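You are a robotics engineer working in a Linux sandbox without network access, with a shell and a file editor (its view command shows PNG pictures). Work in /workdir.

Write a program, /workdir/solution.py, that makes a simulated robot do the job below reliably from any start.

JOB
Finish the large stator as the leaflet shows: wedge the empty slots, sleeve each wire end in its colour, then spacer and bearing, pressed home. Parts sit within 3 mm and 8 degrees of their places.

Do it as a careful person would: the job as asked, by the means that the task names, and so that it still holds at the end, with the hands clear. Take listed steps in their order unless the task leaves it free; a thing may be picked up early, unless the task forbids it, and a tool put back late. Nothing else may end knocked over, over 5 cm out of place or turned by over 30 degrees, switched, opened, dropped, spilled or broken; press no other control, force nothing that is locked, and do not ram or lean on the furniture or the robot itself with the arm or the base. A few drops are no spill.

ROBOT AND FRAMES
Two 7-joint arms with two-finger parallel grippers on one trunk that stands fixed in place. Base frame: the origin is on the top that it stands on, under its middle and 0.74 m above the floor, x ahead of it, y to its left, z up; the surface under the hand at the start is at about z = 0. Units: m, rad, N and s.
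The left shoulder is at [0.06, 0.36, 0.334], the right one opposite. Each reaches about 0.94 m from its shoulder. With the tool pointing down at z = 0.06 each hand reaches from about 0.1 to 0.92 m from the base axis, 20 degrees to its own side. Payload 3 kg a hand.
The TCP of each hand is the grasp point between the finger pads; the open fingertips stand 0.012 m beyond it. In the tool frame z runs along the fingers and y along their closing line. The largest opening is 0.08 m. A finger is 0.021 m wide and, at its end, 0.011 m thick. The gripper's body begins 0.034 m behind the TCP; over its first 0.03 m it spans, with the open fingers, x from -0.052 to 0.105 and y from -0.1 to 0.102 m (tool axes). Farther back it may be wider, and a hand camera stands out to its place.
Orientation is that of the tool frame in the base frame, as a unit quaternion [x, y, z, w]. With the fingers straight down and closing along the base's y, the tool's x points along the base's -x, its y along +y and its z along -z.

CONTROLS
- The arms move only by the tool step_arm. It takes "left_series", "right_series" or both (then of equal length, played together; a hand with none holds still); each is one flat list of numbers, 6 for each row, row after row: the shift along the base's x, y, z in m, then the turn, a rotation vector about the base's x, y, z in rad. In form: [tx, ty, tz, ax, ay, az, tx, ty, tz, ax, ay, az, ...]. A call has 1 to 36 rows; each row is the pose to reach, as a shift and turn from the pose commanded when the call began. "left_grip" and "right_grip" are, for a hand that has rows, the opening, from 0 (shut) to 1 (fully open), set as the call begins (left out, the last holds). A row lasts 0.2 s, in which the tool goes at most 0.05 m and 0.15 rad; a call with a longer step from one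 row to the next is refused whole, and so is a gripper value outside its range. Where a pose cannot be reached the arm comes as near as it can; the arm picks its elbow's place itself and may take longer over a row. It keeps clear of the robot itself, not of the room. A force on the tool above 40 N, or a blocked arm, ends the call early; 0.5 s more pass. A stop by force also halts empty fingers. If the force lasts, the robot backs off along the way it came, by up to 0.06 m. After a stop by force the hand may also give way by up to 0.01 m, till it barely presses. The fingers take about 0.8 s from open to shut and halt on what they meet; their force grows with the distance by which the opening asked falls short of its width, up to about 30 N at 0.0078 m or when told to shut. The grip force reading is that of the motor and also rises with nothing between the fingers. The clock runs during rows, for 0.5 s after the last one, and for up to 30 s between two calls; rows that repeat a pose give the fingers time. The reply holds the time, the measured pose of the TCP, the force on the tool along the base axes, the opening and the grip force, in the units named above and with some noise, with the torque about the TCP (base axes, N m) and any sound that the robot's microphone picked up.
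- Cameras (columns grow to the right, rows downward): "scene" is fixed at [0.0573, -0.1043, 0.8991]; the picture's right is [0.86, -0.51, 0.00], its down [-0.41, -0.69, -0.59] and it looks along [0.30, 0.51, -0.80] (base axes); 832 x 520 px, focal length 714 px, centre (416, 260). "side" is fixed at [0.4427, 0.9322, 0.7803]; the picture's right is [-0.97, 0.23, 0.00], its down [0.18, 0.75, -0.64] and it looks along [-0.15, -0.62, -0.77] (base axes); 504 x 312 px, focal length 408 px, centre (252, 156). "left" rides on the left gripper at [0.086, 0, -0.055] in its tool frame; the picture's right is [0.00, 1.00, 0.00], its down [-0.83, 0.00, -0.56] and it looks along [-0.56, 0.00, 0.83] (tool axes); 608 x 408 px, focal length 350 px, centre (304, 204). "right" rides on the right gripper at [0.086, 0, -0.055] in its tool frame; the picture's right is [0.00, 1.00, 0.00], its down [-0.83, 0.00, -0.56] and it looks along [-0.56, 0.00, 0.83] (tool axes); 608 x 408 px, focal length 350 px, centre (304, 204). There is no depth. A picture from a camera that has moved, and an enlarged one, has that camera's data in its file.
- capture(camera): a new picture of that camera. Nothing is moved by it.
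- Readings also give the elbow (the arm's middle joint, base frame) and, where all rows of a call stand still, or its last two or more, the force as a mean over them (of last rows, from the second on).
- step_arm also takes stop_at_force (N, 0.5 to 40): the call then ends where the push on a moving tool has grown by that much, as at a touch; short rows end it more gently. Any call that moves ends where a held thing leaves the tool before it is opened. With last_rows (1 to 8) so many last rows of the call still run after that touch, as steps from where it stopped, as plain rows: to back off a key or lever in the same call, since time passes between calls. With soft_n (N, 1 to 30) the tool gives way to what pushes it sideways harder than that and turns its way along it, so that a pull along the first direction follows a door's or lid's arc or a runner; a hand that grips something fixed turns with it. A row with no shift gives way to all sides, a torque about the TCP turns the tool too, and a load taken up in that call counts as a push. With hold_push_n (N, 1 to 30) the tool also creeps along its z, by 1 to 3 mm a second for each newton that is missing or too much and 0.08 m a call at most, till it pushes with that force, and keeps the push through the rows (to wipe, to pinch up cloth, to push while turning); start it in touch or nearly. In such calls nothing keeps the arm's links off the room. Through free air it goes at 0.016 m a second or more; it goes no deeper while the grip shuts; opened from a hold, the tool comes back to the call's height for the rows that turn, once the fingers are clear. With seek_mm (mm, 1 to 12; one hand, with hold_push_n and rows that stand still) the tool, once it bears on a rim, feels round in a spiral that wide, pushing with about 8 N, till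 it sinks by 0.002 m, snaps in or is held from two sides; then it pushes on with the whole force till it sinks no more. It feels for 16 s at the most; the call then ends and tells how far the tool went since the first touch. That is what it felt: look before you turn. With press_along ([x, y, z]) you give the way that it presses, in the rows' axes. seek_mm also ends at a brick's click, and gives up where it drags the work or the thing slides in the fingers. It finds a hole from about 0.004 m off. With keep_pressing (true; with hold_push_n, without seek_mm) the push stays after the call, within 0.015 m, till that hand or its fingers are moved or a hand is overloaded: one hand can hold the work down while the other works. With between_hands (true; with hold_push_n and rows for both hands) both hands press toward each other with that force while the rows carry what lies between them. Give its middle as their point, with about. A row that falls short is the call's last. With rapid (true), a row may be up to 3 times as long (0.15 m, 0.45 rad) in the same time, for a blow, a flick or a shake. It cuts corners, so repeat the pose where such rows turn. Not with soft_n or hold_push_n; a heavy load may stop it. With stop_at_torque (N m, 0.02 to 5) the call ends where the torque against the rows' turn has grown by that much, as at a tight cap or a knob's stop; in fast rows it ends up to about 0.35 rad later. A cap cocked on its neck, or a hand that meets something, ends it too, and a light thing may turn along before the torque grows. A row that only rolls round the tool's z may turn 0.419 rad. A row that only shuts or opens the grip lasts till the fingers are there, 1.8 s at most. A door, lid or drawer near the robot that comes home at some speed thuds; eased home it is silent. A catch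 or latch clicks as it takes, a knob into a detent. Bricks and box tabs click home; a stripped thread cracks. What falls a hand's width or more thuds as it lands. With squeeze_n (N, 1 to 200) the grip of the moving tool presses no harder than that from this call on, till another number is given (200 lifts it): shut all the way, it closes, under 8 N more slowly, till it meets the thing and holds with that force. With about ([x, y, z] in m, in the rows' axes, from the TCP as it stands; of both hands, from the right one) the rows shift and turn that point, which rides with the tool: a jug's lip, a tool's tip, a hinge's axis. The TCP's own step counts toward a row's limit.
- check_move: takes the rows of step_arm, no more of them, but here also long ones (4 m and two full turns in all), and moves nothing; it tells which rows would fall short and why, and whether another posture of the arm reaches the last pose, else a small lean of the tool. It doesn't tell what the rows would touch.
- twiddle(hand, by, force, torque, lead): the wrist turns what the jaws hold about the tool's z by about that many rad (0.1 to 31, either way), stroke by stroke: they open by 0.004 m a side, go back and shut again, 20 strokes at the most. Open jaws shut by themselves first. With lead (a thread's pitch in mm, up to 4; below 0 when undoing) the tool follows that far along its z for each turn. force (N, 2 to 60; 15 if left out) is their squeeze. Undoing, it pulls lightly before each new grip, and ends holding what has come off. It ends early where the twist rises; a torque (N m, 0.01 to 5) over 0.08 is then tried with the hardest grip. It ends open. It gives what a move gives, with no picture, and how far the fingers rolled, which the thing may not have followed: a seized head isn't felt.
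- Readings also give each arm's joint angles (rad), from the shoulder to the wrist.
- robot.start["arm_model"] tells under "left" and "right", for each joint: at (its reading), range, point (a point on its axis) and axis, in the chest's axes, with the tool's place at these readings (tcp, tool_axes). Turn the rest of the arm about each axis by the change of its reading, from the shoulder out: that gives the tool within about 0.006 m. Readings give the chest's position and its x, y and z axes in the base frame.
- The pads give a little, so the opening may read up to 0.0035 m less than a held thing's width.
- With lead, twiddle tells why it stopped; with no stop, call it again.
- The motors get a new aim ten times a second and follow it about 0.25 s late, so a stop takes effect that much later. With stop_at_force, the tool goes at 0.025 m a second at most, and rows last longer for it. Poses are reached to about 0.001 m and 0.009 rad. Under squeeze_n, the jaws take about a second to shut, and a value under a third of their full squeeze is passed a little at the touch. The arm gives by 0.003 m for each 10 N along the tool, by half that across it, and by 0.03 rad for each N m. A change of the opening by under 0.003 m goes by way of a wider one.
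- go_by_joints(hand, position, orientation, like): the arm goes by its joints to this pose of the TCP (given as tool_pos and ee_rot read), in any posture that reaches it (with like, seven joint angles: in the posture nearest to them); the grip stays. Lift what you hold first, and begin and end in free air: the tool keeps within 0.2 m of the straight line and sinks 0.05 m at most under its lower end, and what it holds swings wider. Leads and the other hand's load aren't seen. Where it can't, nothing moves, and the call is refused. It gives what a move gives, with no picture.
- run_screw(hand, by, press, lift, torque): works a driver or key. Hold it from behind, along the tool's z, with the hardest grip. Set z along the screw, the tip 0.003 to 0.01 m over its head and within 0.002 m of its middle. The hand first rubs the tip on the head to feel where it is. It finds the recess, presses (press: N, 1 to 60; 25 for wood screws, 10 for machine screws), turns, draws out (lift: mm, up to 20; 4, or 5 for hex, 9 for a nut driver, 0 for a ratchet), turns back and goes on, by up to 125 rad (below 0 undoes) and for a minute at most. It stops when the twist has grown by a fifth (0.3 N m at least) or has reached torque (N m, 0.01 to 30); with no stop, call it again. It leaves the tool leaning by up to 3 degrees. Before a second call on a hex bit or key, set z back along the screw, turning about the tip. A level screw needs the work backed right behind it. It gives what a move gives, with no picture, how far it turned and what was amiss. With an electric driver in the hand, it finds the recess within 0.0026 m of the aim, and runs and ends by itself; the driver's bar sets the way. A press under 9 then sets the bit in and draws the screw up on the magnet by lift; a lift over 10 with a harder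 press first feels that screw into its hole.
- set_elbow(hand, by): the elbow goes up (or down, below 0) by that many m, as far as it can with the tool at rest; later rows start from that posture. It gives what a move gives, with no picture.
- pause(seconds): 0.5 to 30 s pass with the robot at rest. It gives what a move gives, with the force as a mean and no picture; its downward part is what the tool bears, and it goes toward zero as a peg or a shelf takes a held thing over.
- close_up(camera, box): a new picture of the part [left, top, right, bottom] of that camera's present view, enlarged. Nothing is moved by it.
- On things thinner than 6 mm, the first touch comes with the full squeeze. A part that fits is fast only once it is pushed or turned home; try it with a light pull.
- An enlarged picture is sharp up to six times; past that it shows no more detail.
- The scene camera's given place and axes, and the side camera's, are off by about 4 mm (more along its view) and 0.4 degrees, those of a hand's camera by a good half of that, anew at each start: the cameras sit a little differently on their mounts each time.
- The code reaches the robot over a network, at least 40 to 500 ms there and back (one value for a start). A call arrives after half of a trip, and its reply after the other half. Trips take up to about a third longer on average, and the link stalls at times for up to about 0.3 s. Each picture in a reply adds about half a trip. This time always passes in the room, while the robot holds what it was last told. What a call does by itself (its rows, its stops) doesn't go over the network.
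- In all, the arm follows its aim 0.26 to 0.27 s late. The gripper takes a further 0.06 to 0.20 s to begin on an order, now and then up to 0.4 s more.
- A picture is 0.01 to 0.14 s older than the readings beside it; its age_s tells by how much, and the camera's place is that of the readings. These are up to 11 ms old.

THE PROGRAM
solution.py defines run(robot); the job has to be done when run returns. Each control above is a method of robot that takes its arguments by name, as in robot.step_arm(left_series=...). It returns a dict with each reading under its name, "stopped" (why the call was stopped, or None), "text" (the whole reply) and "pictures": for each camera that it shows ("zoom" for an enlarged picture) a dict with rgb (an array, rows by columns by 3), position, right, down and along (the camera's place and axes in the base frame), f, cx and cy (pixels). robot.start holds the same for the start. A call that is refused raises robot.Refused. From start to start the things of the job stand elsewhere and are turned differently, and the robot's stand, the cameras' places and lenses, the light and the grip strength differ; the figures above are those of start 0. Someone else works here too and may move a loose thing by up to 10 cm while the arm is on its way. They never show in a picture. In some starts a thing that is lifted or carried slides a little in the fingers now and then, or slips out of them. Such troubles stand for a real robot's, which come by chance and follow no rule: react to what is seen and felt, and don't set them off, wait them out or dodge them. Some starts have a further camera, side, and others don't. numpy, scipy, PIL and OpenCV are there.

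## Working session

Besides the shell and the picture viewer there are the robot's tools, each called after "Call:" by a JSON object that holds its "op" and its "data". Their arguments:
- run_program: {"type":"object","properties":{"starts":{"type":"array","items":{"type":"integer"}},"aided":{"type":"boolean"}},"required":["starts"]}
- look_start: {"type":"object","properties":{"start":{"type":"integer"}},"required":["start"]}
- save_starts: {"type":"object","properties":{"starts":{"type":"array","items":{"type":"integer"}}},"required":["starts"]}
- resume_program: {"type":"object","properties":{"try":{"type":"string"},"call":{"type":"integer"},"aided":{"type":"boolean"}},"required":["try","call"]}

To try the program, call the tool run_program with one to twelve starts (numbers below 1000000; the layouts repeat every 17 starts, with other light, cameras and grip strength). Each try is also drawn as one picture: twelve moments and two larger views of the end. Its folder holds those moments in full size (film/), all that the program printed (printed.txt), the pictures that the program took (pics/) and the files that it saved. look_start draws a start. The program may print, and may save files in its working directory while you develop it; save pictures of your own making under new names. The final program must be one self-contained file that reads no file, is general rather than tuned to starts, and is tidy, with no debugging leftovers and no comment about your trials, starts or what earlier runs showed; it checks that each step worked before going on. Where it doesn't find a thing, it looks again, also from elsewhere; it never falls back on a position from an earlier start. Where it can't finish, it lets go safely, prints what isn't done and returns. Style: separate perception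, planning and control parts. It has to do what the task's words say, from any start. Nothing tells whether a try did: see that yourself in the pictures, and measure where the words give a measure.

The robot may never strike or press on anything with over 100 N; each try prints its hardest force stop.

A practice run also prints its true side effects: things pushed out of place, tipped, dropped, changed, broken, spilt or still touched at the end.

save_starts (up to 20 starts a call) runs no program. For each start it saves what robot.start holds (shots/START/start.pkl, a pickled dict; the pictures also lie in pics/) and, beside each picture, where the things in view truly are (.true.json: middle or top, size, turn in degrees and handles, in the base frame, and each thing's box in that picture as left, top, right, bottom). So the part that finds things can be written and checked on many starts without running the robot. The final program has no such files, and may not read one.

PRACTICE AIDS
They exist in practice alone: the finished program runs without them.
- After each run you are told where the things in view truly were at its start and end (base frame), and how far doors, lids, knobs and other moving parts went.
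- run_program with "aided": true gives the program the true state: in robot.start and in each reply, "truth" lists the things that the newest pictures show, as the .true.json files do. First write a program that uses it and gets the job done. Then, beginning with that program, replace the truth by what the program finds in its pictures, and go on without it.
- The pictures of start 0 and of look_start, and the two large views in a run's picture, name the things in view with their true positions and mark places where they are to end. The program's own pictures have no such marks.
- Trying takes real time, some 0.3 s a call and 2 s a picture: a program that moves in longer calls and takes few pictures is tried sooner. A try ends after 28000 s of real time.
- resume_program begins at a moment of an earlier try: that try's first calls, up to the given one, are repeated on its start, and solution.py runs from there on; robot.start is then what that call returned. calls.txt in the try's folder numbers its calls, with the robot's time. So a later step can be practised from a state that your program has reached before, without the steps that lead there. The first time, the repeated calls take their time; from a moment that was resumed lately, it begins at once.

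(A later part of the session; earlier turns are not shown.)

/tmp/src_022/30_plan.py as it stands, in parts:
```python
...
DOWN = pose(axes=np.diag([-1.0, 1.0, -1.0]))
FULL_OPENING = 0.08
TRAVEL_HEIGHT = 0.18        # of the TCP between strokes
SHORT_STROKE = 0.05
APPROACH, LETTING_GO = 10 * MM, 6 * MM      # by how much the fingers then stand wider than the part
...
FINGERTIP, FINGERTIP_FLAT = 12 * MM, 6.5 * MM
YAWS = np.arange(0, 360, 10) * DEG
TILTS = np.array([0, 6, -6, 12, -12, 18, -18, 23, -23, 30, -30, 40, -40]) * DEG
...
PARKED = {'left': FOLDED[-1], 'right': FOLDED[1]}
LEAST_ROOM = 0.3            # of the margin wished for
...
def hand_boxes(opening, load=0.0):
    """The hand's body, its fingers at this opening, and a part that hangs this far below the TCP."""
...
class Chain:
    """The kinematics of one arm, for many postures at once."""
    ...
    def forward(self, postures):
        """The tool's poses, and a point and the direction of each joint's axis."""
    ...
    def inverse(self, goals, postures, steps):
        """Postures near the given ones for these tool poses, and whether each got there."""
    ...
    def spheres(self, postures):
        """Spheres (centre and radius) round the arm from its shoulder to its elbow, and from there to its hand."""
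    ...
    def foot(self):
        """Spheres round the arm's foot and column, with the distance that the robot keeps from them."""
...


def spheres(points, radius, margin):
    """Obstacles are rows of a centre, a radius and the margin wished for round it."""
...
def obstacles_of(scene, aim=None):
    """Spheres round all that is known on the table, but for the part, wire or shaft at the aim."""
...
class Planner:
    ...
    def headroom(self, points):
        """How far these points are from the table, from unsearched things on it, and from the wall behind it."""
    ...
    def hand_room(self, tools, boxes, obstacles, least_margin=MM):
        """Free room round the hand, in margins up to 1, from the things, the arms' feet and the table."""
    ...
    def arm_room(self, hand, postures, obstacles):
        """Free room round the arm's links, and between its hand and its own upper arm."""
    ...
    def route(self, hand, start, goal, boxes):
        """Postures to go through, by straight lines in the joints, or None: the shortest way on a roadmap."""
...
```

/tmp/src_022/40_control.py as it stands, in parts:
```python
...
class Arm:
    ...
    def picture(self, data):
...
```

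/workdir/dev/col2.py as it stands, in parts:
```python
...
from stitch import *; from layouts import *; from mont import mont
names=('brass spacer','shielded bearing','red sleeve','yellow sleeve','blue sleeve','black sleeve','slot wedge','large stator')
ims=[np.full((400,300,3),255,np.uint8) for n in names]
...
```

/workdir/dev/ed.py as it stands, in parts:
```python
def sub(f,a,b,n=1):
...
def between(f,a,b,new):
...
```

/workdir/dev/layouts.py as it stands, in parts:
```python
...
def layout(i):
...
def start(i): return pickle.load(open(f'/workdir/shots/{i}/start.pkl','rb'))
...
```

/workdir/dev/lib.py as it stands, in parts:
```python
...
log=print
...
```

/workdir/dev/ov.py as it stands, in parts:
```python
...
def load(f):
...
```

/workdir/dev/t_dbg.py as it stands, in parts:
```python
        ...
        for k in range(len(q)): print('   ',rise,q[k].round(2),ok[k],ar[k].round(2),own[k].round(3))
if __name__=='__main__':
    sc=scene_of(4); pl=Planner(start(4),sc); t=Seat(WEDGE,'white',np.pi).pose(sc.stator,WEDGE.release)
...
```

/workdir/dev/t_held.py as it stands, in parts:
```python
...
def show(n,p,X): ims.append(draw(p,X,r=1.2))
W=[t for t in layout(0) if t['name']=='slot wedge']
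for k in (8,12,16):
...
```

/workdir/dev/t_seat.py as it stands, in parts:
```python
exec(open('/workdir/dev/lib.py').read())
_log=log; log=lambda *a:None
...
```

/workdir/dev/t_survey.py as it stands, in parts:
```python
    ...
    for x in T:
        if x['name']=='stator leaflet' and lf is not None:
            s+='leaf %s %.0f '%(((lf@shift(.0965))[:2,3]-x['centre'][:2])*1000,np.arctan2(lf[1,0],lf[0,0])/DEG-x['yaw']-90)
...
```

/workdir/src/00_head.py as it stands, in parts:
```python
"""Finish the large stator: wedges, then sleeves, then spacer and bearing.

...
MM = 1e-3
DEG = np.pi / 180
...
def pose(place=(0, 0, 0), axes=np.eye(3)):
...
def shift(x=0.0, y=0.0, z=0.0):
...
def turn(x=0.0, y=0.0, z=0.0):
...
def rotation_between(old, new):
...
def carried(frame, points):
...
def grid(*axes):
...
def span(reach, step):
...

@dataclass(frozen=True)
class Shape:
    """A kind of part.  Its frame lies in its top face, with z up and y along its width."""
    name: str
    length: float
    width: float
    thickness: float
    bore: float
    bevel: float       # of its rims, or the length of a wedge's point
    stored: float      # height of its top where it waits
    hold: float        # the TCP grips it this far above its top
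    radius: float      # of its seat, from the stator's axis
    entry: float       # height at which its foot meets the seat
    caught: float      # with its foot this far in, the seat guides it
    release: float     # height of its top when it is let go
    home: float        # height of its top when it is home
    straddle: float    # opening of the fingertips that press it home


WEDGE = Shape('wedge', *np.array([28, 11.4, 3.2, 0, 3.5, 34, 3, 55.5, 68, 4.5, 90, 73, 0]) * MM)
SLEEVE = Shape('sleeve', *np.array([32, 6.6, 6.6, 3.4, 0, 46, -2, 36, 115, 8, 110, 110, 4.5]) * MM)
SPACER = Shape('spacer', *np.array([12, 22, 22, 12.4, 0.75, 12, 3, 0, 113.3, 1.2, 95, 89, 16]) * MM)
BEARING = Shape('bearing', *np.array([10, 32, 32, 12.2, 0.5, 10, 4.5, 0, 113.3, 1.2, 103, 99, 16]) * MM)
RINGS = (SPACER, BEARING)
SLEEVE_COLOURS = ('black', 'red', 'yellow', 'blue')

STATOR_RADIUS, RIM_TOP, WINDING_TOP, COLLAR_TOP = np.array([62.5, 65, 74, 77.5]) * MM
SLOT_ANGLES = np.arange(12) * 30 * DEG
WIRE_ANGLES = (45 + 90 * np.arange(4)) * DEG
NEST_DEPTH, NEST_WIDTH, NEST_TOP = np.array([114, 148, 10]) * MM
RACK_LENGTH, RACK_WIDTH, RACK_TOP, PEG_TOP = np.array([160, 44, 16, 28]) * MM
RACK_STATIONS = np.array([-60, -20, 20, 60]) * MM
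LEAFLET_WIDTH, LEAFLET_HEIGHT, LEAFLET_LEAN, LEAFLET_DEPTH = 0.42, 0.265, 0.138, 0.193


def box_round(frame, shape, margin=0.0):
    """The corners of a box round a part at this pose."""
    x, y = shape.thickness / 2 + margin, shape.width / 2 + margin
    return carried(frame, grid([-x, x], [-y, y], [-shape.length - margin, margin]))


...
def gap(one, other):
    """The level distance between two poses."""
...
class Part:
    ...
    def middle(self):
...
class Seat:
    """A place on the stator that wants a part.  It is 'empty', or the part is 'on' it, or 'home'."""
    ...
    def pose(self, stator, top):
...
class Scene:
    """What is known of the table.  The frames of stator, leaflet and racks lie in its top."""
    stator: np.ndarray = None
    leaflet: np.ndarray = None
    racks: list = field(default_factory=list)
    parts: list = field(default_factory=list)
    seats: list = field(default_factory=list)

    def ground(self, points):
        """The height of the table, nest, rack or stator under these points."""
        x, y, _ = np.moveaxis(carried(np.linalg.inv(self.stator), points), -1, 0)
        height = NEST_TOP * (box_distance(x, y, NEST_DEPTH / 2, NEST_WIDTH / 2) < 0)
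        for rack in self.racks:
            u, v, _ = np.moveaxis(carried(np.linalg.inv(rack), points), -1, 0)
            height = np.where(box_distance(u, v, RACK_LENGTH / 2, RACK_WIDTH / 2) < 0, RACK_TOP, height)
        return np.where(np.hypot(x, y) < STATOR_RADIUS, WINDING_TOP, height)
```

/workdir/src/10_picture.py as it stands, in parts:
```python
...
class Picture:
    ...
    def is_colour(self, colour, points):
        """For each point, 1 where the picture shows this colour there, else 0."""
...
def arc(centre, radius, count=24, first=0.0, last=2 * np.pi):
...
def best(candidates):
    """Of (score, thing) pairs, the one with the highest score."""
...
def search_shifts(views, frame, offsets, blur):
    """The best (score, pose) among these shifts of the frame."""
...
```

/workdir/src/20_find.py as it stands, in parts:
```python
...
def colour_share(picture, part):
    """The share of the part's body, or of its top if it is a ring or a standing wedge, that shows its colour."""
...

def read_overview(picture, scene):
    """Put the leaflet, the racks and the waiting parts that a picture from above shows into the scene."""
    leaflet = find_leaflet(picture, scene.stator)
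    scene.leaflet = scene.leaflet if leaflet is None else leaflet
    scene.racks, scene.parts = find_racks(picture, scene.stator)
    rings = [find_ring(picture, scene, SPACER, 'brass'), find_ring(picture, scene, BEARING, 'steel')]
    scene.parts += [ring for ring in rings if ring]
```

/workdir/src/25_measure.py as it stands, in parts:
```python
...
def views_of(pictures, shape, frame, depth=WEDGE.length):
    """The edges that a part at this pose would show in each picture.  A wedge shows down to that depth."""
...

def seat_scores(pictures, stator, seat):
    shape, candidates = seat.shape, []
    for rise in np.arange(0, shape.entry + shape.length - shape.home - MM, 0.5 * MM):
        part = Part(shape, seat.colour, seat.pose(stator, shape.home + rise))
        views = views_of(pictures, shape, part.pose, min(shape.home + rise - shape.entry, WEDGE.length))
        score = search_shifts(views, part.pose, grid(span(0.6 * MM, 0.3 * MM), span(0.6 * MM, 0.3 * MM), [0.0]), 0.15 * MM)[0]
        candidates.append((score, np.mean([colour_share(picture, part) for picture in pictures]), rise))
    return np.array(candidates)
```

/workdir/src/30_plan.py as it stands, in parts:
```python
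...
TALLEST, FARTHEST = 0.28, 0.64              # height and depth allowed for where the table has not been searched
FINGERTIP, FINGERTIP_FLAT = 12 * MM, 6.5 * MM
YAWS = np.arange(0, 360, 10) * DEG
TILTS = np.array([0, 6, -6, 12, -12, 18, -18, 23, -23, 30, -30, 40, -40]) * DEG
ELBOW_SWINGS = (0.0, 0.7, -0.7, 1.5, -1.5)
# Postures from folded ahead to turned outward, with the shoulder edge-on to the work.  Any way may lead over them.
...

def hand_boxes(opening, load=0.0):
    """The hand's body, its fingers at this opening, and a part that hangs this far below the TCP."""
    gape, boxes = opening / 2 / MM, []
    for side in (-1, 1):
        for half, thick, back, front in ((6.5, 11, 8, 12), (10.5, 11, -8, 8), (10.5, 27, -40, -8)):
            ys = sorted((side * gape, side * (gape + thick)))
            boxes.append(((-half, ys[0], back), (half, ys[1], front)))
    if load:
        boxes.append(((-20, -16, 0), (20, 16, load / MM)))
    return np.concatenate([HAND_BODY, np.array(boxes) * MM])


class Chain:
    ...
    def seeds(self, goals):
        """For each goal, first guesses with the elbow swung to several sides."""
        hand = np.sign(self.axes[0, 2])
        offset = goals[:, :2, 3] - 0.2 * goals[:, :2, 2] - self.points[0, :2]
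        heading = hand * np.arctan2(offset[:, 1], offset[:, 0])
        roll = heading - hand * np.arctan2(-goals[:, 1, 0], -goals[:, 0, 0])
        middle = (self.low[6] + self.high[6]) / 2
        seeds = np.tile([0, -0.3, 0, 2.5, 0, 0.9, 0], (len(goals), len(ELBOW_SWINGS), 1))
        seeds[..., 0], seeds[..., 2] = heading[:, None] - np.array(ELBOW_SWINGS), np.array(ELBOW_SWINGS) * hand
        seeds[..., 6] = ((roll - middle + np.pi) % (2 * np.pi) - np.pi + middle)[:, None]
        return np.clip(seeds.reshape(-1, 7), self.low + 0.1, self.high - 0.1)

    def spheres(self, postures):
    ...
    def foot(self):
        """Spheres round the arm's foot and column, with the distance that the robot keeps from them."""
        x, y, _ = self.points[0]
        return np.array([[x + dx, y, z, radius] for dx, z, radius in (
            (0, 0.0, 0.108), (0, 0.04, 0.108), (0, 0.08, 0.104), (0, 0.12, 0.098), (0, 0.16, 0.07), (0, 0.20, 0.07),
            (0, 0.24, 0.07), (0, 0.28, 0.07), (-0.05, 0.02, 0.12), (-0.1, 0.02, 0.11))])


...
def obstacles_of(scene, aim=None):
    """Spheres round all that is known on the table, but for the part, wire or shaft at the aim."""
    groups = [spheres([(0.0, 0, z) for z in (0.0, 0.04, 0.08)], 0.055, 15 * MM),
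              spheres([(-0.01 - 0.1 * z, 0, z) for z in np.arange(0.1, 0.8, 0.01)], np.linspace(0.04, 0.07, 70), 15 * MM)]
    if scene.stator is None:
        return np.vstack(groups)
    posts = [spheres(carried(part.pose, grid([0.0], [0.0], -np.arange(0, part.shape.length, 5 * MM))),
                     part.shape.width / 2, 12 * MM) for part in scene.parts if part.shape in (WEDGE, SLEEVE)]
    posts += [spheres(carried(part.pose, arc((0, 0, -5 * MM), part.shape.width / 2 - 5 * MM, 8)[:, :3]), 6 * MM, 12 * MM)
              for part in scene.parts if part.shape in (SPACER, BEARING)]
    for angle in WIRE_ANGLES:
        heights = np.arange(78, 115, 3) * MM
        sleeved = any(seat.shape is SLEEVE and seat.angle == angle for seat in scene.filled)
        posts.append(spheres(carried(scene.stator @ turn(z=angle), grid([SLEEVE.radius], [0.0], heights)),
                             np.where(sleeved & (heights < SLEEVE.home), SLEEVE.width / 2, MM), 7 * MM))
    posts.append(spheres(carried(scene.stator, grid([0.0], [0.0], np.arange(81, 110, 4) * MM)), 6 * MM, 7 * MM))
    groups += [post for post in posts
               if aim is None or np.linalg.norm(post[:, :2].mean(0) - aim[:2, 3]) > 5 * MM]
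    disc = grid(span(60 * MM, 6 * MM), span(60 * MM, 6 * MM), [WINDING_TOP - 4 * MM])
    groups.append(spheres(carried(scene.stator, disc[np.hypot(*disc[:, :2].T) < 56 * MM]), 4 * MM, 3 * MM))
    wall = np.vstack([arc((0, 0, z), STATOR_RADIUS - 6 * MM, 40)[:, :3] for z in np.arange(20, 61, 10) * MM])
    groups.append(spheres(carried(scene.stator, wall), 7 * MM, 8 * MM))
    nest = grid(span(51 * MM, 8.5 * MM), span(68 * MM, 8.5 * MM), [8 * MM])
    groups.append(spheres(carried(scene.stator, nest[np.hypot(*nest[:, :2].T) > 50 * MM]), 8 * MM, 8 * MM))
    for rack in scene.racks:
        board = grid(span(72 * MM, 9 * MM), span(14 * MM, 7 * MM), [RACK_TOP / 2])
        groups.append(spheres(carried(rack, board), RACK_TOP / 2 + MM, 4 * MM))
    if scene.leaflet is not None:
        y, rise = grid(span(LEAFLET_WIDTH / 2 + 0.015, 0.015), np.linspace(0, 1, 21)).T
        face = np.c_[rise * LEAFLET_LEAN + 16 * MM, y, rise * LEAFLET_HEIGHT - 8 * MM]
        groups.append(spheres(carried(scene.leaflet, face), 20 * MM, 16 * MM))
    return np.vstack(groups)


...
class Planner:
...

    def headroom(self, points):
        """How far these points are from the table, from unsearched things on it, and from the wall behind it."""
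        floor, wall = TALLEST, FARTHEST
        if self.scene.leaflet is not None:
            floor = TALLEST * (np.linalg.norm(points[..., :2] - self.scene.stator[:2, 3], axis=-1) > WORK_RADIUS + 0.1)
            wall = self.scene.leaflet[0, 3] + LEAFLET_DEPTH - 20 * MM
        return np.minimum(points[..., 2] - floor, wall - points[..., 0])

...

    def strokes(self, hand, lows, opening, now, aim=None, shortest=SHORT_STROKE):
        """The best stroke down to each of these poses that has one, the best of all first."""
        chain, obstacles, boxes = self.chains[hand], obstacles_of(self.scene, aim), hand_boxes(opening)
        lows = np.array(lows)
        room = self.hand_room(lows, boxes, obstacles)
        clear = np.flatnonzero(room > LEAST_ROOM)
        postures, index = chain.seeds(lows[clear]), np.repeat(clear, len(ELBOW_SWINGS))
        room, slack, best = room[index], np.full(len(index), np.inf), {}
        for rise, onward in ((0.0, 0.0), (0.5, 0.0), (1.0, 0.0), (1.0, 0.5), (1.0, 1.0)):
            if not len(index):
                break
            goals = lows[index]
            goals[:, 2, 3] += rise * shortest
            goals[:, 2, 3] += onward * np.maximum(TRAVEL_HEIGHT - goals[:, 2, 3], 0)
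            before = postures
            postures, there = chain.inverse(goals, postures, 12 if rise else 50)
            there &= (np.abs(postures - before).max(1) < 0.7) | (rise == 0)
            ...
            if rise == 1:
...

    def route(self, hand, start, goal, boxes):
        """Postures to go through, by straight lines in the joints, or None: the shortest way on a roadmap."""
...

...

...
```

```bash
cd /workdir; cat > /tmp/e2.py <<'E'
exec(open('/workdir/dev/ed.py').read())
f='25_measure.py'
between(f,'def seat_scores(',None,'''def seat_state(pictures, stator, seat):
    """What the pictures show of a seat.  Whether a ring is home cannot be seen."""
    shape, candidates = seat.shape, []
    play = grid(span(0.6 * MM, 0.3 * MM), span(0.6 * MM, 0.3 * MM), [0.0])
    for top in np.arange(shape.home, shape.entry + shape.length - MM, 0.5 * MM):
        frame = seat.pose(stator, top)
        views = views_of(pictures, shape, frame, min(top - shape.entry, WEDGE.length))
        share = np.mean([colour_share(picture, Part(shape, seat.colour, frame)) for picture in pictures])
        score = share * search_shifts(views, frame, play, 0.15 * MM)[0]
        candidates.append((score, 'home' if top < shape.home + 1.2 * MM else 'on'))
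    score, state = best((score * (1 if state == 'home' else 0.8), state) for score, state in candidates)
    log('  seat',seat,round(score,2),state) #DBG
    if score < (0.45 if shape is WEDGE else 0.2):
        return 'empty'
    return 'on' if shape in RINGS else state


''')
f='20_find.py'
sub(f,'def read_overview(','''def find_bare_spots(picture, stator):
    """Places near the stator where a hand's breadth of the table is bare."""
    spots = grid(span(0.25, 0.05), span(0.25, 0.05), [0.0]) + stator[:3, 3] * [1, 1, 0]
    patch = grid(span(40 * MM, 4 * MM), span(40 * MM, 4 * MM), [0.0])
    return [pose(spot) for spot in spots[picture.is_colour('table', spots[:, None] + patch).mean(1) > 0.97]]


def read_overview(''')
sub(f,'''    scene.parts += [ring for ring in rings if ring]
''','''    scene.parts += [ring for ring in rings if ring]
    scene.spots = find_bare_spots(picture, scene.stator)
''')
sub(f,'"""Put the leaflet, the racks and the waiting parts that a picture from above shows into the scene."""','"""Put the leaflet, racks, waiting parts and bare spots that a picture from above shows into the scene."""')
sub('00_head.py','''    seats: list = field(default_factory=list)
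''','''    seats: list = field(default_factory=list)
    spots: list = field(default_factory=list)
''')
f='30_plan.py'
sub(f,'''FINGERTIP, FINGERTIP_FLAT = 12 * MM, 6.5 * MM
''','''FINGERTIP, FINGERTIP_FLAT = 12 * MM, 6.5 * MM
TIP_RADIUS, TIP_CENTRE = 11 * MM, 1.5 * MM  # of the circle that a fingertip's outline comes near
HOVER = 2.5 * MM            # a stroke that ends in a touch is planned to this far above it
''')
sub(f,'''TILTS = np.array([0, 6, -6, 12, -12, 18, -18, 23, -23, 30, -30, 40, -40]) * DEG
''','''TILTS = np.array([0, 6, -6, 12, -12, 18, -18, 23, -23, 30, -30, 40, -40, 50, -50]) * DEG
SIDE_TILTS = np.array([-45, -50, -55, -60, 65, 70]) * DEG
''')
between(f,'def hand_boxes(','    gape, boxes','''def hand_boxes(opening, load=None):
    """The hand's body, its fingers at this opening, and the corners of what they hold."""
''')
sub(f,'''    if load:
        boxes.append(((-20, -16, 0), (20, 16, load / MM)))
''','''    if load is not None:
        boxes.append((load.min(0) / MM, load.max(0) / MM))
''')
sub(f,'''        """For each goal, first guesses with the elbow swung to several sides."""''','''        """For each goal, first guesses with the elbow swung to several sides, and some by chance."""''')
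sub(f,'''        return np.clip(seeds.reshape(-1, 7), self.low + 0.1, self.high - 0.1)
''','''        chance = np.random.default_rng(0).uniform(self.low, self.high, (len(goals), min(24, 2 + 200 // len(goals)), 7))
        chance[..., 0], chance[..., 3] = heading[:, None] - chance[..., 2] * hand, 2.5
        return np.clip(np.concatenate([seeds, chance], 1), self.low + 0.1, self.high - 0.1)
''')
sub(f,'''            (0, 0.0, 0.108), (0, 0.04, 0.108), (0, 0.08, 0.104), (0, 0.12, 0.098), (0, 0.16, 0.07), (0, 0.20, 0.07),''','''            (0, 0.0, 0.104), (0, 0.04, 0.104), (0, 0.08, 0.10), (0, 0.12, 0.094), (0, 0.16, 0.07), (0, 0.20, 0.07),''')
between(f,'    posts = [spheres(carried(part.pose, grid','    posts.append(spheres(carried(scene.stator, grid([0.0]','''    posts = [spheres(carried(part.middle, grid([0.0], [0.0], span(part.shape.length / 2 - 2 * MM, 4 * MM))),
                     part.shape.width / 2, 12 * MM) for part in scene.parts if part.shape not in RINGS]
    posts += [spheres(carried(part.middle, arc((0, 0, 0), part.shape.width / 2 - 5 * MM, 8)[:, :3]), 6 * MM, 12 * MM)
              for part in scene.parts if part.shape in RINGS]
    for rack in scene.racks:
        if not any(part.shape is WEDGE and gap(part.pose, rack) < RACK_LENGTH / 2 for part in scene.parts):
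            posts += [spheres(carried(rack, grid([station], [0.0], PEG_TOP - np.arange(2, 12, 3) * MM)), 2 * MM, 7 * MM)
                      for station in RACK_STATIONS]
    for angle in WIRE_ANGLES:
        heights = np.arange(78, 115, 3) * MM
        sleeved = any(seat.shape is SLEEVE and seat.angle == angle and seat.state != 'empty' for seat in scene.seats)
        posts.append(spheres(carried(scene.stator @ turn(z=angle), grid([SLEEVE.radius], [0.0], heights)),
                             np.where(sleeved & (heights < SLEEVE.home), SLEEVE.width / 2, MM), 7 * MM))
''')
between(f,'    nest = grid(','    for rack in scene.racks:\n        board','''    nest = grid(span(NEST_DEPTH / 2 - 6 * MM, 8.5 * MM), span(NEST_WIDTH / 2 - 6 * MM, 8.5 * MM), [NEST_TOP - 7 * MM])
    groups.append(spheres(carried(scene.stator, nest[np.hypot(*nest[:, :2].T) > 45 * MM]), 8 * MM, 4 * MM))
''')
between(f,'@dataclass\nclass Stroke:','    def headroom(','''@dataclass
class Stroke:
    """A way straight down to a pose: the pose above it, and the posture in which the arm starts there."""
    hand: str
    low: np.ndarray
    high: np.ndarray
    posture: np.ndarray
    cost: float
    index: int      # of its low pose among those asked for


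def cheapest_first(plans):
    return sorted(plans, key=lambda plan: plan.cost)


class Planner:
    def __init__(self, start, scene):
        self.scene = scene
        self.chains = {hand: Chain(start, hand) for hand in HANDS}
        self.postures = {hand: np.array(start[f'{hand}_joint angles']) for hand in HANDS}
        self.failed = []
        self.feet = np.vstack([chain.foot() for chain in self.chains.values()])
        self.idle_arm = {hand: np.concatenate(self.chains[other].spheres(PARKED[other][None]), 1)[0]
                         for hand, other in zip(HANDS, HANDS[::-1])}

''')
between(f,'    def strokes(','    def route(','''    def strokes(self, hand, lows, opening, aim=None, shortest=SHORT_STROKE):
        """The best stroke down to each of these poses that has one, the best of all first."""
        chain, obstacles, lows = self.chains[hand], obstacles_of(self.scene, aim), np.array(lows)
        room = self.hand_room(lows, hand_boxes(opening), obstacles) if len(lows) else np.zeros(0)
        clear = np.flatnonzero(room > LEAST_ROOM)
        if not len(clear):
            return []
        seeds = chain.seeds(lows[clear])
        postures, index = seeds.reshape(-1, 7), np.repeat(clear, seeds.shape[1])
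        room, slack, found = room[index], np.full(len(index), np.inf), {}
        for rise, onward in ((0.0, 0.0), (0.5, 0.0), (1.0, 0.0), (1.0, 0.5), (1.0, 1.0)):
            goals = lows[index]
            goals[:, 2, 3] += rise * shortest
            goals[:, 2, 3] += onward * np.maximum(TRAVEL_HEIGHT - goals[:, 2, 3], 0)
            before = postures
            postures, there = chain.inverse(goals, postures, 12 if rise else 50)
            there &= (np.abs(postures - before).max(1) < 0.7) | (rise == 0)
            room = np.minimum(room, self.arm_room(hand, postures, obstacles))
            stretch = np.linalg.norm(chain.forward(postures)[1][:, 5] - chain.points[1], axis=1)
            slack = np.min([slack, chain.slack(postures).min(1), 8 * (0.72 - stretch)], 0)
            keep = there & (room > LEAST_ROOM)
            if not keep.any():
                break
            postures, goals, index, room, slack = (array[keep] for array in (postures, goals, index, room, slack))
            if rise == 1:
                costs = (4 * (1 - room) + 2 * np.clip(1 - slack / 0.25, 0, 1) ** 2 + 1.5 * (1 - onward)
                         + 0.4 * np.abs(postures[:, 2]) + np.maximum(np.abs(postures[:, 4]) - 1.2, 0)
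                         + 0.05 * np.abs(postures - self.postures[hand]).sum(1) + self.doubts(hand, lows[index], postures))
                for k, goal, posture, cost in zip(index, goals, postures, costs):
                    if k not in found or cost < found[k].cost:
                        found[k] = Stroke(hand, lows[k], goal, posture, cost, k)
        return cheapest_first(found.values())

    def doubts(self, hand, lows, postures):
        """The extra cost of strokes that are like those that have failed."""
        return sum(3.0 * (np.linalg.norm(lows[:, :3, 3] - stroke.low[:3, 3], axis=1) < 0.02)
                   * (np.abs(postures - stroke.posture).max(1) < 0.5) for stroke in self.failed if stroke.hand == hand)

''')
between(f,'@dataclass\nclass Transfer:',None,'''@dataclass
class Grip:
    """How the tool holds a part."""
    held: np.ndarray      # the part's pose in the tool frame
    width: float
    hover: float          # over zero where the fingertips go down till they touch the ground
    cost: float = 0.0


@dataclass
class Transfer:
    """How a part gets from one place to another."""
    part: Part
    grip: Grip
    pick: Stroke
    place: Stroke
    cost: float


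def fingertips(tilt, roll=0.0):
    """The tool's pose, leaning about the closing line, that has the centre of the fingertips at the origin."""
    return turn(y=tilt) @ turn(x=roll) @ DOWN @ shift(z=-TIP_CENTRE)


def grips(shape):
    """The grips on a part's top end from which it can be fitted: from above, and from the side for one that lies."""
    sides = [(shape.width, turn())] + [(shape.thickness, turn(z=np.pi / 2))] * (shape is WEDGE)
    result = []
    for tilt in TILTS:
        rise = max(0.0, FINGERTIP * (np.cos(tilt) - 1) + FINGERTIP_FLAT * abs(np.sin(tilt)))
        result += [Grip(np.linalg.inv(side @ shift(z=shape.hold + rise) @ turn(y=tilt) @ DOWN), width, 0.0, 3 * abs(tilt))
                   for width, side in sides]
    for tilt in SIDE_TILTS:
        centre = shift(np.sign(tilt) * max(TIP_RADIUS - shape.thickness / 2, 3 * MM), 0, -min(shape.length / 2, 6 * MM))
        result.append(Grip(np.linalg.inv(centre @ fingertips(tilt)), shape.width, HOVER, 1 + 3 * abs(tilt)))
    return result


def symmetries(shape):
    return np.array([turn(z=yaw) for yaw in ((0, np.pi) if shape is WEDGE else YAWS)])


def plan_picks(planner, hand, part, grip):
    """Strokes that take the part in this grip, with the fingers closing level."""
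    poses = part.pose @ symmetries(part.shape)
    if part.shape is not WEDGE:
        poses = np.vstack([poses, poses @ shift(z=-part.shape.length) @ turn(y=np.pi)])
    tools = shift(z=grip.hover) @ poses @ np.linalg.inv(grip.held)
    usable = (np.abs(tools[:, 2, 1]) < 6 * DEG) & (tools[:, 2, 2] < -0.5) & (part.upright != bool(grip.hover))
    return planner.strokes(hand, tools[usable], grip.width + APPROACH, part.middle)


def plan_places(planner, hand, seat, grip):
    """Strokes that bring a part in this grip into its seat."""
    target = seat.pose(planner.scene.stator, seat.shape.release)
    tools = target @ symmetries(seat.shape) @ np.linalg.inv(grip.held)
    return planner.strokes(hand, tools, grip.width + LETTING_GO, target)


def plan_transfer(planner, parts, seat, active):
    """The best way to take one of these like parts to the seat, or None.  The active hand is preferred."""
    options = [(grip.cost + 2.5 * (hand != active), hand, grip) for hand in HANDS for grip in grips(seat.shape)]
    transfers = []
    for handicap, hand, grip in sorted(options, key=lambda option: option[0]):
        if transfers and transfers[0].cost < handicap + 1:
            break
        picks = [(part, pick) for part in parts for pick in plan_picks(planner, hand, part, grip)[:2]]
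        places = plan_places(planner, hand, seat, grip) if picks else []
        for part, pick in picks if places else []:
            place = min(places, key=lambda stroke: stroke.cost + 0.1 * np.abs(stroke.posture - pick.posture).sum())
            transfers.append(Transfer(part, grip, pick, place, handicap + pick.cost + place.cost))
        transfers = cheapest_first(transfers)
    return transfers[0] if transfers else None


def plan_rough_picks(planner, hand, part):
    """Pairs of a grip and a stroke that get hold of a part in a tight place anyhow, the best first.

    The yaw, tilt and roll of the tool, and where it grips, are drawn by chance and bred for free room.
    """
    shape, random = part.shape, np.random.default_rng(len(planner.failed))
    corners, obstacles = box_round(part.pose, shape), obstacles_of(planner.scene, part.middle)
    bottom = max(corners[:, 2].min(), planner.scene.ground(part.middle[:3, 3]) - 2 * MM)
    spare = max(corners[:, 2].max() - bottom - WEDGE.thickness, 0)
    pairs = []
    for axis, width in zip(part.pose[:3, :3].T, (shape.thickness, shape.width, shape.length)):
        if abs(axis[2]) > 0.6:
            continue
        across = np.ptp(corners @ [-axis[1], axis[0], 0])
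        limits = np.array([45 * DEG if shape in RINGS and part.upright else 12 * DEG, 55 * DEG,
                           min(spare / 0.05, 10 * DEG), min(across / 2, 10 * MM), max(spare - 5 * MM, 0)])
        base = shift(*part.middle[:2, 3], bottom + HOVER + TIP_RADIUS) @ turn(z=np.arctan2(-axis[0], axis[1]))

        def tools_for(draws):
            return np.array([base @ turn(z=yaw + np.pi * (half > 0)) @ shift(along, 0, abs(lift) + abs(roll) * (width / 2 + 16 * MM))
                             @ fingertips(tilt, roll) for yaw, tilt, roll, along, lift, half in draws * np.r_[limits, 1]])

        draws = random.uniform(-1, 1, (1200, 6))
        for _ in range(4):
            room = planner.hand_room(tools_for(draws), hand_boxes(width + APPROACH), obstacles)
            draws = draws[np.argsort(-np.minimum(room, 0.7), kind='stable')[:200]]
            draws = np.vstack([draws, np.clip(np.repeat(draws[:80], 8, 0) + random.normal(0, 0.12, (640, 6)), -1, 1)])
        for stroke in planner.strokes(hand, tools_for(draws[:200]), width + APPROACH, part.middle):
            cost = np.abs(draws[stroke.index, 1:5]) @ [1.5, 1, 1, 1] + (width == shape.length)
            pairs.append((Grip(np.linalg.inv(shift(z=-HOVER) @ stroke.low) @ part.pose, width, HOVER, cost), stroke))
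    return sorted(pairs, key=lambda pair: pair[0].cost + pair[1].cost)


def plan_put_downs(planner, part, grip, pick):
    """Strokes that set a part on a bare spot of the table as it was picked, but for its heading."""
    tool = shift(z=-grip.hover) @ pick.low
    bottom = box_round(tool @ grip.held, part.shape)[:, 2].min()
    tool = shift(*-(tool @ grip.held @ shift(z=-part.shape.length / 2))[:2, 3], HOVER - bottom) @ tool
    tools = [spot @ turn(z=yaw) @ tool for spot in planner.scene.spots for yaw in YAWS[::3]]
    return planner.strokes(pick.hand, tools, grip.width + APPROACH)


def plan_relocation(planner, part, seat, active):
    """The best way to move a part to a bare spot from where it can be taken to the seat, or None."""
    options = [(grip.cost + pick.cost + 2.5 * (hand != active), grip, pick)
               for hand in HANDS for grip, pick in plan_rough_picks(planner, hand, part)[:1]]
    for cost, grip, pick in sorted(options, key=lambda option: option[0]):
        puts, transfers = plan_put_downs(planner, part, grip, pick), []
        for put in puts[:len(puts) // 2 + 1:len(puts) // 24 + 1]:
            moved = Part(part.shape, part.colour, shift(z=-HOVER) @ put.low @ grip.held)
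            onward = plan_transfer(planner, [moved], seat, pick.hand)
            if onward:
                transfers.append(Transfer(part, grip, pick, put, cost + put.cost + onward.cost))
            if len(transfers) > 3:
                break
        if transfers:
            return cheapest_first(transfers)[0]
    return None


def plan_press(planner, seat, active):
    """The best stroke that brings the fingertips down on the part in a seat, or None."""
    shape = seat.shape
    top = seat.pose(planner.scene.stator, shape.home + HOVER + TIP_RADIUS)
    point = top @ shift(5 * MM, 0, 2 * MM) if shape is WEDGE else top      # clear of the windings
    for hand in sorted(HANDS, key=lambda hand: hand != active):
        tilts = np.repeat(TILTS[:11], len(symmetries(shape)))
        tools = [point @ symmetry @ fingertips(tilt) for tilt in TILTS[:11] for symmetry in symmetries(shape)]
        strokes = planner.strokes(hand, tools, shape.straddle, top)
        if strokes:
            return min(strokes, key=lambda stroke: stroke.cost + 4 * abs(tilts[stroke.index]))
    return None


def plan_views(planner, hand, camera, point, distances):
    """Places at these distances from which the hand's camera sees the point from sides that differ widely."""
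    views = []

    def unhidden(tool):
        sight = np.linspace(point, (tool @ camera)[:3, 3], 30)[2:]
        return (planner.scene.ground(sight) < sight[:, 2]).all()

    def likeness(stroke):
        return sum(2 * max(0, 2 - np.linalg.norm(rotation_between(view.high, stroke.high))) ** 2 for view in views)

    for distance in distances:
        back = pose(-carried(camera, np.array([0, 0, distance])))
        tools = [pose(point) @ turn(z=yaw) @ turn(y=tilt) @ DOWN @ back for yaw in YAWS[::2] for tilt in (0, 20 * DEG)]
        strokes = planner.strokes(hand, [tool for tool in tools if unhidden(tool)], FULL_OPENING, shortest=0)
        if strokes:
            views.append(min(strokes, key=lambda stroke: stroke.cost + likeness(stroke)))
    return views


''')
E
python3 /tmp/e2.py
cat > dev/t_plan.py <<'E'
exec(open('/workdir/dev/lib.py').read())
EXTRA={1:dict(st=(.36,.47),lf=(.598,.408,-88)),12:dict(st=(.36,.47),lf=(.5975,.49,-90))}
def scene_of(i):
    T=layout(i); sc=Scene()
    for t in T:
        c=t['centre']; n=t['name']; f=shift(c[0],c[1])
        if n=='large stator': sc.stator=f
        if n=='stator leaflet': sc.leaflet=f@turn(z=(t['yaw']+90)*DEG)@shift(-.0965)
        if n=='slot wedge': sc.parts.append(Part(WEDGE,'white',f@turn(z=t['yaw']*DEG)@shift(z=.034)))
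        if n.endswith(' sleeve'): sc.parts.append(Part(SLEEVE,n.split()[0],f@turn(z=t['yaw']*DEG)@shift(z=.046)))
        if n=='brass spacer': sc.parts.append(Part(SPACER,'brass',f@shift(z=.012)))
        if n=='shielded bearing': sc.parts.append(Part(BEARING,'steel',f@shift(z=.010)))
    for sh in(WEDGE,SLEEVE):
        P=[p for p in sc.parts if p.shape is sh]; m=np.mean([p.pose[:3,3] for p in P],0); sc.racks.append(pose([m[0],m[1],0],P[0].pose[:3,:3]))
    if i in EXTRA:
        sc.stator=shift(*EXTRA[i]['st']); l=EXTRA[i]['lf']; sc.leaflet=shift(*l[:2])@turn(z=(l[2]+90)*DEG)@shift(-.0965)
    sc.seats=[Seat(WEDGE,'white',a*DEG) for a in(180,0,90,270)]+[Seat(SLEEVE,c,a) for c,a in zip(SLEEVE_COLOURS,WIRE_ANGLES)]+[Seat(SPACER,'brass',0),Seat(BEARING,'steel',0)]
    P=grid(span(.25,.05),span(.25,.05),[0.])+sc.stator[:3,3]; ob=obstacles_of(sc)
    sc.spots=[pose(p) for p in P[(cdist(P[:,:2],ob[:,:2])-ob[:,3]).min(1)>.05] if p[0]>.18 and p[0]<.52]
    return sc
def desc(s):
    R=s.low[:3,:3]; return '%4.0f/%3.0f'%(np.arctan2(-R[0,1],R[1,1])/DEG,np.arcsin(R[2,0])/DEG)
if __name__=='__main__':
  for i in map(int,sys.argv[1:]):
    sc=scene_of(i); st=start(i); pl=Planner(st,sc); t=time.time()
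    q=pl.postures; q.update(left=np.array([0,-.7,0,2.5,0,1.2,0]),right=PARKED['right']); act='left'; s=''
    for seat in sc.seats:
      for again in range(2):
        P=[p for p in sc.parts if p.colour==seat.colour]
        if not P: break
        b=plan_transfer(pl,P,seat,act); rel=b is None
        if rel: b=plan_relocation(pl,P[0],seat,act)
        if not b: s+=' %s:NONE'%seat.colour; sc.parts.remove(P[0]); break
        if b.pick.hand!=act: s+=' park%d'%len(pl.route(act,q[act],PARKED[act],hand_boxes(.02)) or []); q[act]=PARKED[act]
        act=b.pick.hand; w=b.grip.width; r1=pl.route(act,q[act],b.pick.posture,hand_boxes(w+.01)); sc.parts.remove(b.part); r2=pl.route(act,b.pick.posture,b.place.posture,hand_boxes(w,box_round(b.grip.held,seat.shape,.004))); q[act]=b.place.posture
        s+=' %s%s:%s%s%s %.1f %s%s%s'%('REL'*rel,seat.colour[:3],act[0].upper(),desc(b.pick).split('/')[1].strip(),'t' if w<.004 else '',b.cost,len(r1 or []),len(r2 or []),'s'*int(b.pick.high[2,3]<.17)+'S'*int(b.place.high[2,3]<.17))
        if not rel: break
        sc.parts.append(Part(seat.shape,seat.colour,shift(z=-HOVER)@b.place.low@b.grip.held))
      seat.state='home'
      if seat.shape in RINGS:
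        p=plan_press(pl,seat,act); s+=' p%s'%('NONE' if p is None else p.hand[0]+desc(p).split('/')[1].strip()+' %.1f'%p.cost)
    print(i,s,'%.0fs'%(time.time()-t),flush=True)
E
(OMP_NUM_THREADS=1 python3 dev/t_plan.py 0 1 2 3 4 5 6 7 > /tmp/p1.txt 2>&1 &  OMP_NUM_THREADS=1 python3 dev/t_plan.py 8 9 10 11 12 13 14 15 16 > /tmp/p2.txt 2>&1; wait); cat /tmp/p1.txt /tmp/p2.txt
```

```text
Still running in the background as job /tmp/bash_jobs.1000/a25fac0dc943 (pid 5179).
```

```bash
cat /tmp/p1.txt /tmp/p2.txt
```

```text
0  whi:L18 3.6 11 whi:L0 0.4 11 whi:L0 1.9 11 whi:L12 2.2 11 bla:L0 1.1 11 red:L12 1.9 11 yel:L12 1.9 11 blu:L0 1.2 11 bra:L18 1.5 11 pl12 0.4 ste:L12 1.5 11 pl12 0.4 77s
1  whi:L12 3.2 11 whi:L23 2.0 11 whi:L30 2.6 11 whi:L50 3.5 12 bla:L0 0.5 11 red:L6 1.4 11 yel:L12 1.5 11 blu:L0 0.7 11 bra:L12 1.9 11 pl12 0.1 ste:L40 4.1 11 pl6 0.6 100s
2  whi:L18 3.7 11 whi:L6 1.3 11 whi:L23 2.2 11 whi:L30 2.5 12 bla:L0 1.1 11 red:L12 1.9 11 yel:L12 1.9 11 blu:L0 1.2 11 bra:L6 1.5 11 pl12 0.4 ste:L12 1.4 11 pl12 0.4 99s
3  park3 whi:R0t 4.0 11 whi:R-6t 1.4 11 whi:R-30 2.1 11 RELwhi:R43t 3.4 12 whi:R-0 0.8 11 bla:R0 0.3 11 red:R0 1.0 22 yel:R0 0.8 11 blu:R0 1.0 22 bra:R0 0.6 11 pr0 0.0 ste:R0 0.1 11 pr0 0.0 89s
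4  whi:L18 4.0 11 whi:L18 1.9 11 whi:L18t 2.5 11 whi:L18t 2.0 11 bla:L40 4.0 11 park1 red:R-12 5.9 11 yel:R0 0.2 22 blu:R-6 2.4 22 park1 bra:L12 4.1 11 pl12 0.4 ste:L6 1.4 11 pl12 0.4 115s
5  whi:L12 1.5 11 whi:L12 1.6 11 whi:L18t 2.4 11 whi:L30 2.7 11 bla:L0 0.3 11 red:L0 1.3 11 yel:L0 0.5 11 blu:L0 0.2 11 bra:L0 0.3 11 pl0 0.2 ste:L0 0.3 11 pl0 0.2 67s
8  whi:L18t 3.2 11 whi:L40 3.1 11 park3 whi:R0 3.3 11 whi:R6 1.1 22 bla:R0 0.1 11 red:R0 0.1 11 yel:R0 0.2 11 blu:R0 0.1 11 bra:R0 0.1 11 pr0 0.0 ste:R0 0.2 11 pr0 0.0 97s
9  whi:L18 3.7 11 whi:L12 1.4 11 whi:L23 2.4 11 whi:L30 3.0 12 bla:L12 1.3 11 red:L18 2.0 11 yel:L12 1.9 11 blu:L23 2.3 11 bra:L6 1.5 11 pl12 0.4 ste:L12 1.1 11 pl12 0.4 120s
10  whi:L12 1.3 11 whi:L6 1.3 11 whi:L12t 2.2 11 whi:L23 2.3 11 bla:L0 0.2 11 red:L0 1.2 11 yel:L0 0.4 11 blu:L0 0.1 11 park3 bra:R-12 3.6 11 pr0 0.0 ste:R0 0.1 11 pr0 0.0 63s
11  park3 whi:R0 3.1 11 whi:R0 0.6 11 whi:R0 1.0 11 whi:R6 1.1 12 bla:R12 1.6 11 red:R6 1.3 11 yel:R18 1.7 11 blu:R0 0.9 11 bra:R0 0.1 11 pr0 0.0 ste:R0 0.1 11 pr0 0.0 70s
12  whi:L12 2.6 11 whi:L12 1.6 11 whi:L23 2.2 11 whi:L40 3.3 12 bla:L12 1.8 11 red:L18 2.2 11 yel:L12 1.8 11 blu:L23 2.4 11 RELbra:L5 3.9 11 bra:L6 1.0 11 pl6 0.5 ste:L12 4.9 22s pl6 0.5 130s
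```

```bash
sleep 120; cat /tmp/p1.txt /tmp/p2.txt | tail -12; kill -- -$(cat /tmp/bash_jobs.1000/a25fac0dc943/pid); cd /workdir; OMP_NUM_THREADS=1 python3 -m cProfile -s tottime dev/t_plan.py 5 | head -25
```

```text
3  park3 whi:R0t 4.0 11 whi:R-6t 1.4 11 whi:R-30 2.1 11 RELwhi:R43t 3.4 12 whi:R-0 0.8 11 bla:R0 0.3 11 red:R0 1.0 22 yel:R0 0.8 11 blu:R0 1.0 22 bra:R0 0.6 11 pr0 0.0 ste:R0 0.1 11 pr0 0.0 89s
4  whi:L18 4.0 11 whi:L18 1.9 11 whi:L18t 2.5 11 whi:L18t 2.0 11 bla:L40 4.0 11 park1 red:R-12 5.9 11 yel:R0 0.2 22 blu:R-6 2.4 22 park1 bra:L12 4.1 11 pl12 0.4 ste:L6 1.4 11 pl12 0.4 115s
5  whi:L12 1.5 11 whi:L12 1.6 11 whi:L18t 2.4 11 whi:L30 2.7 11 bla:L0 0.3 11 red:L0 1.3 11 yel:L0 0.5 11 blu:L0 0.2 11 bra:L0 0.3 11 pl0 0.2 ste:L0 0.3 11 pl0 0.2 67s
6  whi:L18t 2.5 11 whi:L30 2.6 11 whi:L18t 3.0 11 park3 whi:R0 2.9 11 bla:R0 0.8 11 red:R0 0.1 11 yel:R6 1.5 11 blu:R0 0.1 11 bra:R6 0.5 11 pr0 0.0 ste:R0 0.1 11 pr0 0.0 97s
7  park3 whi:R0 3.4 21 whi:R0 0.8 22 whi:R-12 1.4 22 whi:R-23 2.1 22 bla:R0 1.2 22 red:R0 0.9 22 yel:R0 0.1 11 blu:R0 0.9 22 RELbra:R-29 6.0 11 bra:R-0 0.2 11 pr0 0.0 ste:R0 0.3 11 pr0 0.0 74s
8  whi:L18t 3.2 11 whi:L40 3.1 11 park3 whi:R0 3.3 11 whi:R6 1.1 22 bla:R0 0.1 11 red:R0 0.1 11 yel:R0 0.2 11 blu:R0 0.1 11 bra:R0 0.1 11 pr0 0.0 ste:R0 0.2 11 pr0 0.0 97s
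9  whi:L18 3.7 11 whi:L12 1.4 11 whi:L23 2.4 11 whi:L30 3.0 12 bla:L12 1.3 11 red:L18 2.0 11 yel:L12 1.9 11 blu:L23 2.3 11 bra:L6 1.5 11 pl12 0.4 ste:L12 1.1 11 pl12 0.4 120s
10  whi:L12 1.3 11 whi:L6 1.3 11 whi:L12t 2.2 11 whi:L23 2.3 11 bla:L0 0.2 11 red:L0 1.2 11 yel:L0 0.4 11 blu:L0 0.1 11 park3 bra:R-12 3.6 11 pr0 0.0 ste:R0 0.1 11 pr0 0.0 63s
11  park3 whi:R0 3.1 11 whi:R0 0.6 11 whi:R0 1.0 11 whi:R6 1.1 12 bla:R12 1.6 11 red:R6 1.3 11 yel:R18 1.7 11 blu:R0 0.9 11 bra:R0 0.1 11 pr0 0.0 ste:R0 0.1 11 pr0 0.0 70s
12  whi:L12 2.6 11 whi:L12 1.6 11 whi:L23 2.2 11 whi:L40 3.3 12 bla:L12 1.8 11 red:L18 2.2 11 yel:L12 1.8 11 blu:L23 2.4 11 RELbra:L5 3.9 11 bra:L6 1.0 11 pl6 0.5 ste:L12 4.9 22s pl6 0.5 130s
13  whi:L18t 2.7 11 whi:L30 2.4 11 whi:L18t 3.3 33 park3 whi:R0 2.9 11 bla:R0 0.1 11 red:R0 0.1 11 yel:R0 0.7 11 blu:R0 0.0 11 bra:R0 1.0 11 pr0 0.0 ste:R23 1.5 22 pr0 0.1 117s
14  whi:L-18 4.2 11 whi:L6 3.4 11 whi:L12t 1.8 11 whi:L12t 3.3 11 bla:L6 1.0 11 red:L18 1.6 11 yel:L12 1.9 11 blu:L18 1.7 11 bra:L23 2.2 11 pl12 0.4 ste:L12 1.1 11 pl12 0.4 96s
5  whi:L12 1.5 11 whi:L12 1.6 11 whi:L18t 2.4 11 whi:L30 2.7 11 bla:L0 0.3 11 red:L0 1.3 11 yel:L0 0.5 11 blu:L0 0.2 11 bra:L0 0.3 11 pl0 0.2 ste:L0 0.3 11 pl0 0.2 69s
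         18471590 function calls (18454697 primitive calls) in 70.357 seconds

   Ordered by: internal time

   ncalls  tottime  percall  cumtime  percall filename:lineno(function)
    18867   17.442    0.001   34.642    0.002 30_plan.py:58(forward)
   148309    5.402    0.000   16.816    0.000 numeric.py:1556(cross)
    16240    4.461    0.000   12.972    0.001 00_head.py:51(rotation_between)
   889854    3.992    0.000    6.003    0.000 numeric.py:1420(normalize_axis_tuple)
      815    3.974    0.005   54.851    0.067 30_plan.py:69(inverse)
    12321    3.842    0.000    4.190    0.000 _linalg.py:1689(svd)
   444927    2.896    0.000   10.190    0.000 numeric.py:1482(moveaxis)
     1127    1.834    0.002    1.834    0.002 {built-in method scipy.spatial._distance_pybind.cdist_euclidean}
    16240    1.827    0.000    2.385    0.000 _linalg.py:382(solve)
   323490    1.753    0.000    2.405    0.000 _twodim_base_impl.py:176(eye)
      875    1.457    0.002    7.853    0.009 30_plan.py:225(arm_room)
    58539    1.290    0.000    1.290    0.000 _methods.py:98(_clip)
   102518    1.262    0.000    1.262    0.000 {method 'reduce' of 'numpy.ufunc' objects}
    16262    1.229    0.000    2.281    0.000 numeric.py:2373(isclose)
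    24172    0.982    0.000    1.270    0.000 _index_tricks_impl.py:344(__getitem__)
    16242    0.771    0.000    0.985    0.000 _linalg.py:2380(det)
3017988/3016670    0.677    0.000    0.678    0.000 {built-in method builtins.len}
  1779708    0.670    0.000    1.000    0.000 numeric.py:1469(<genexpr>)
   376029    0.632    0.000    0.632    0.000 {method 'astype' of 'numpy.ndarray' objects}
```

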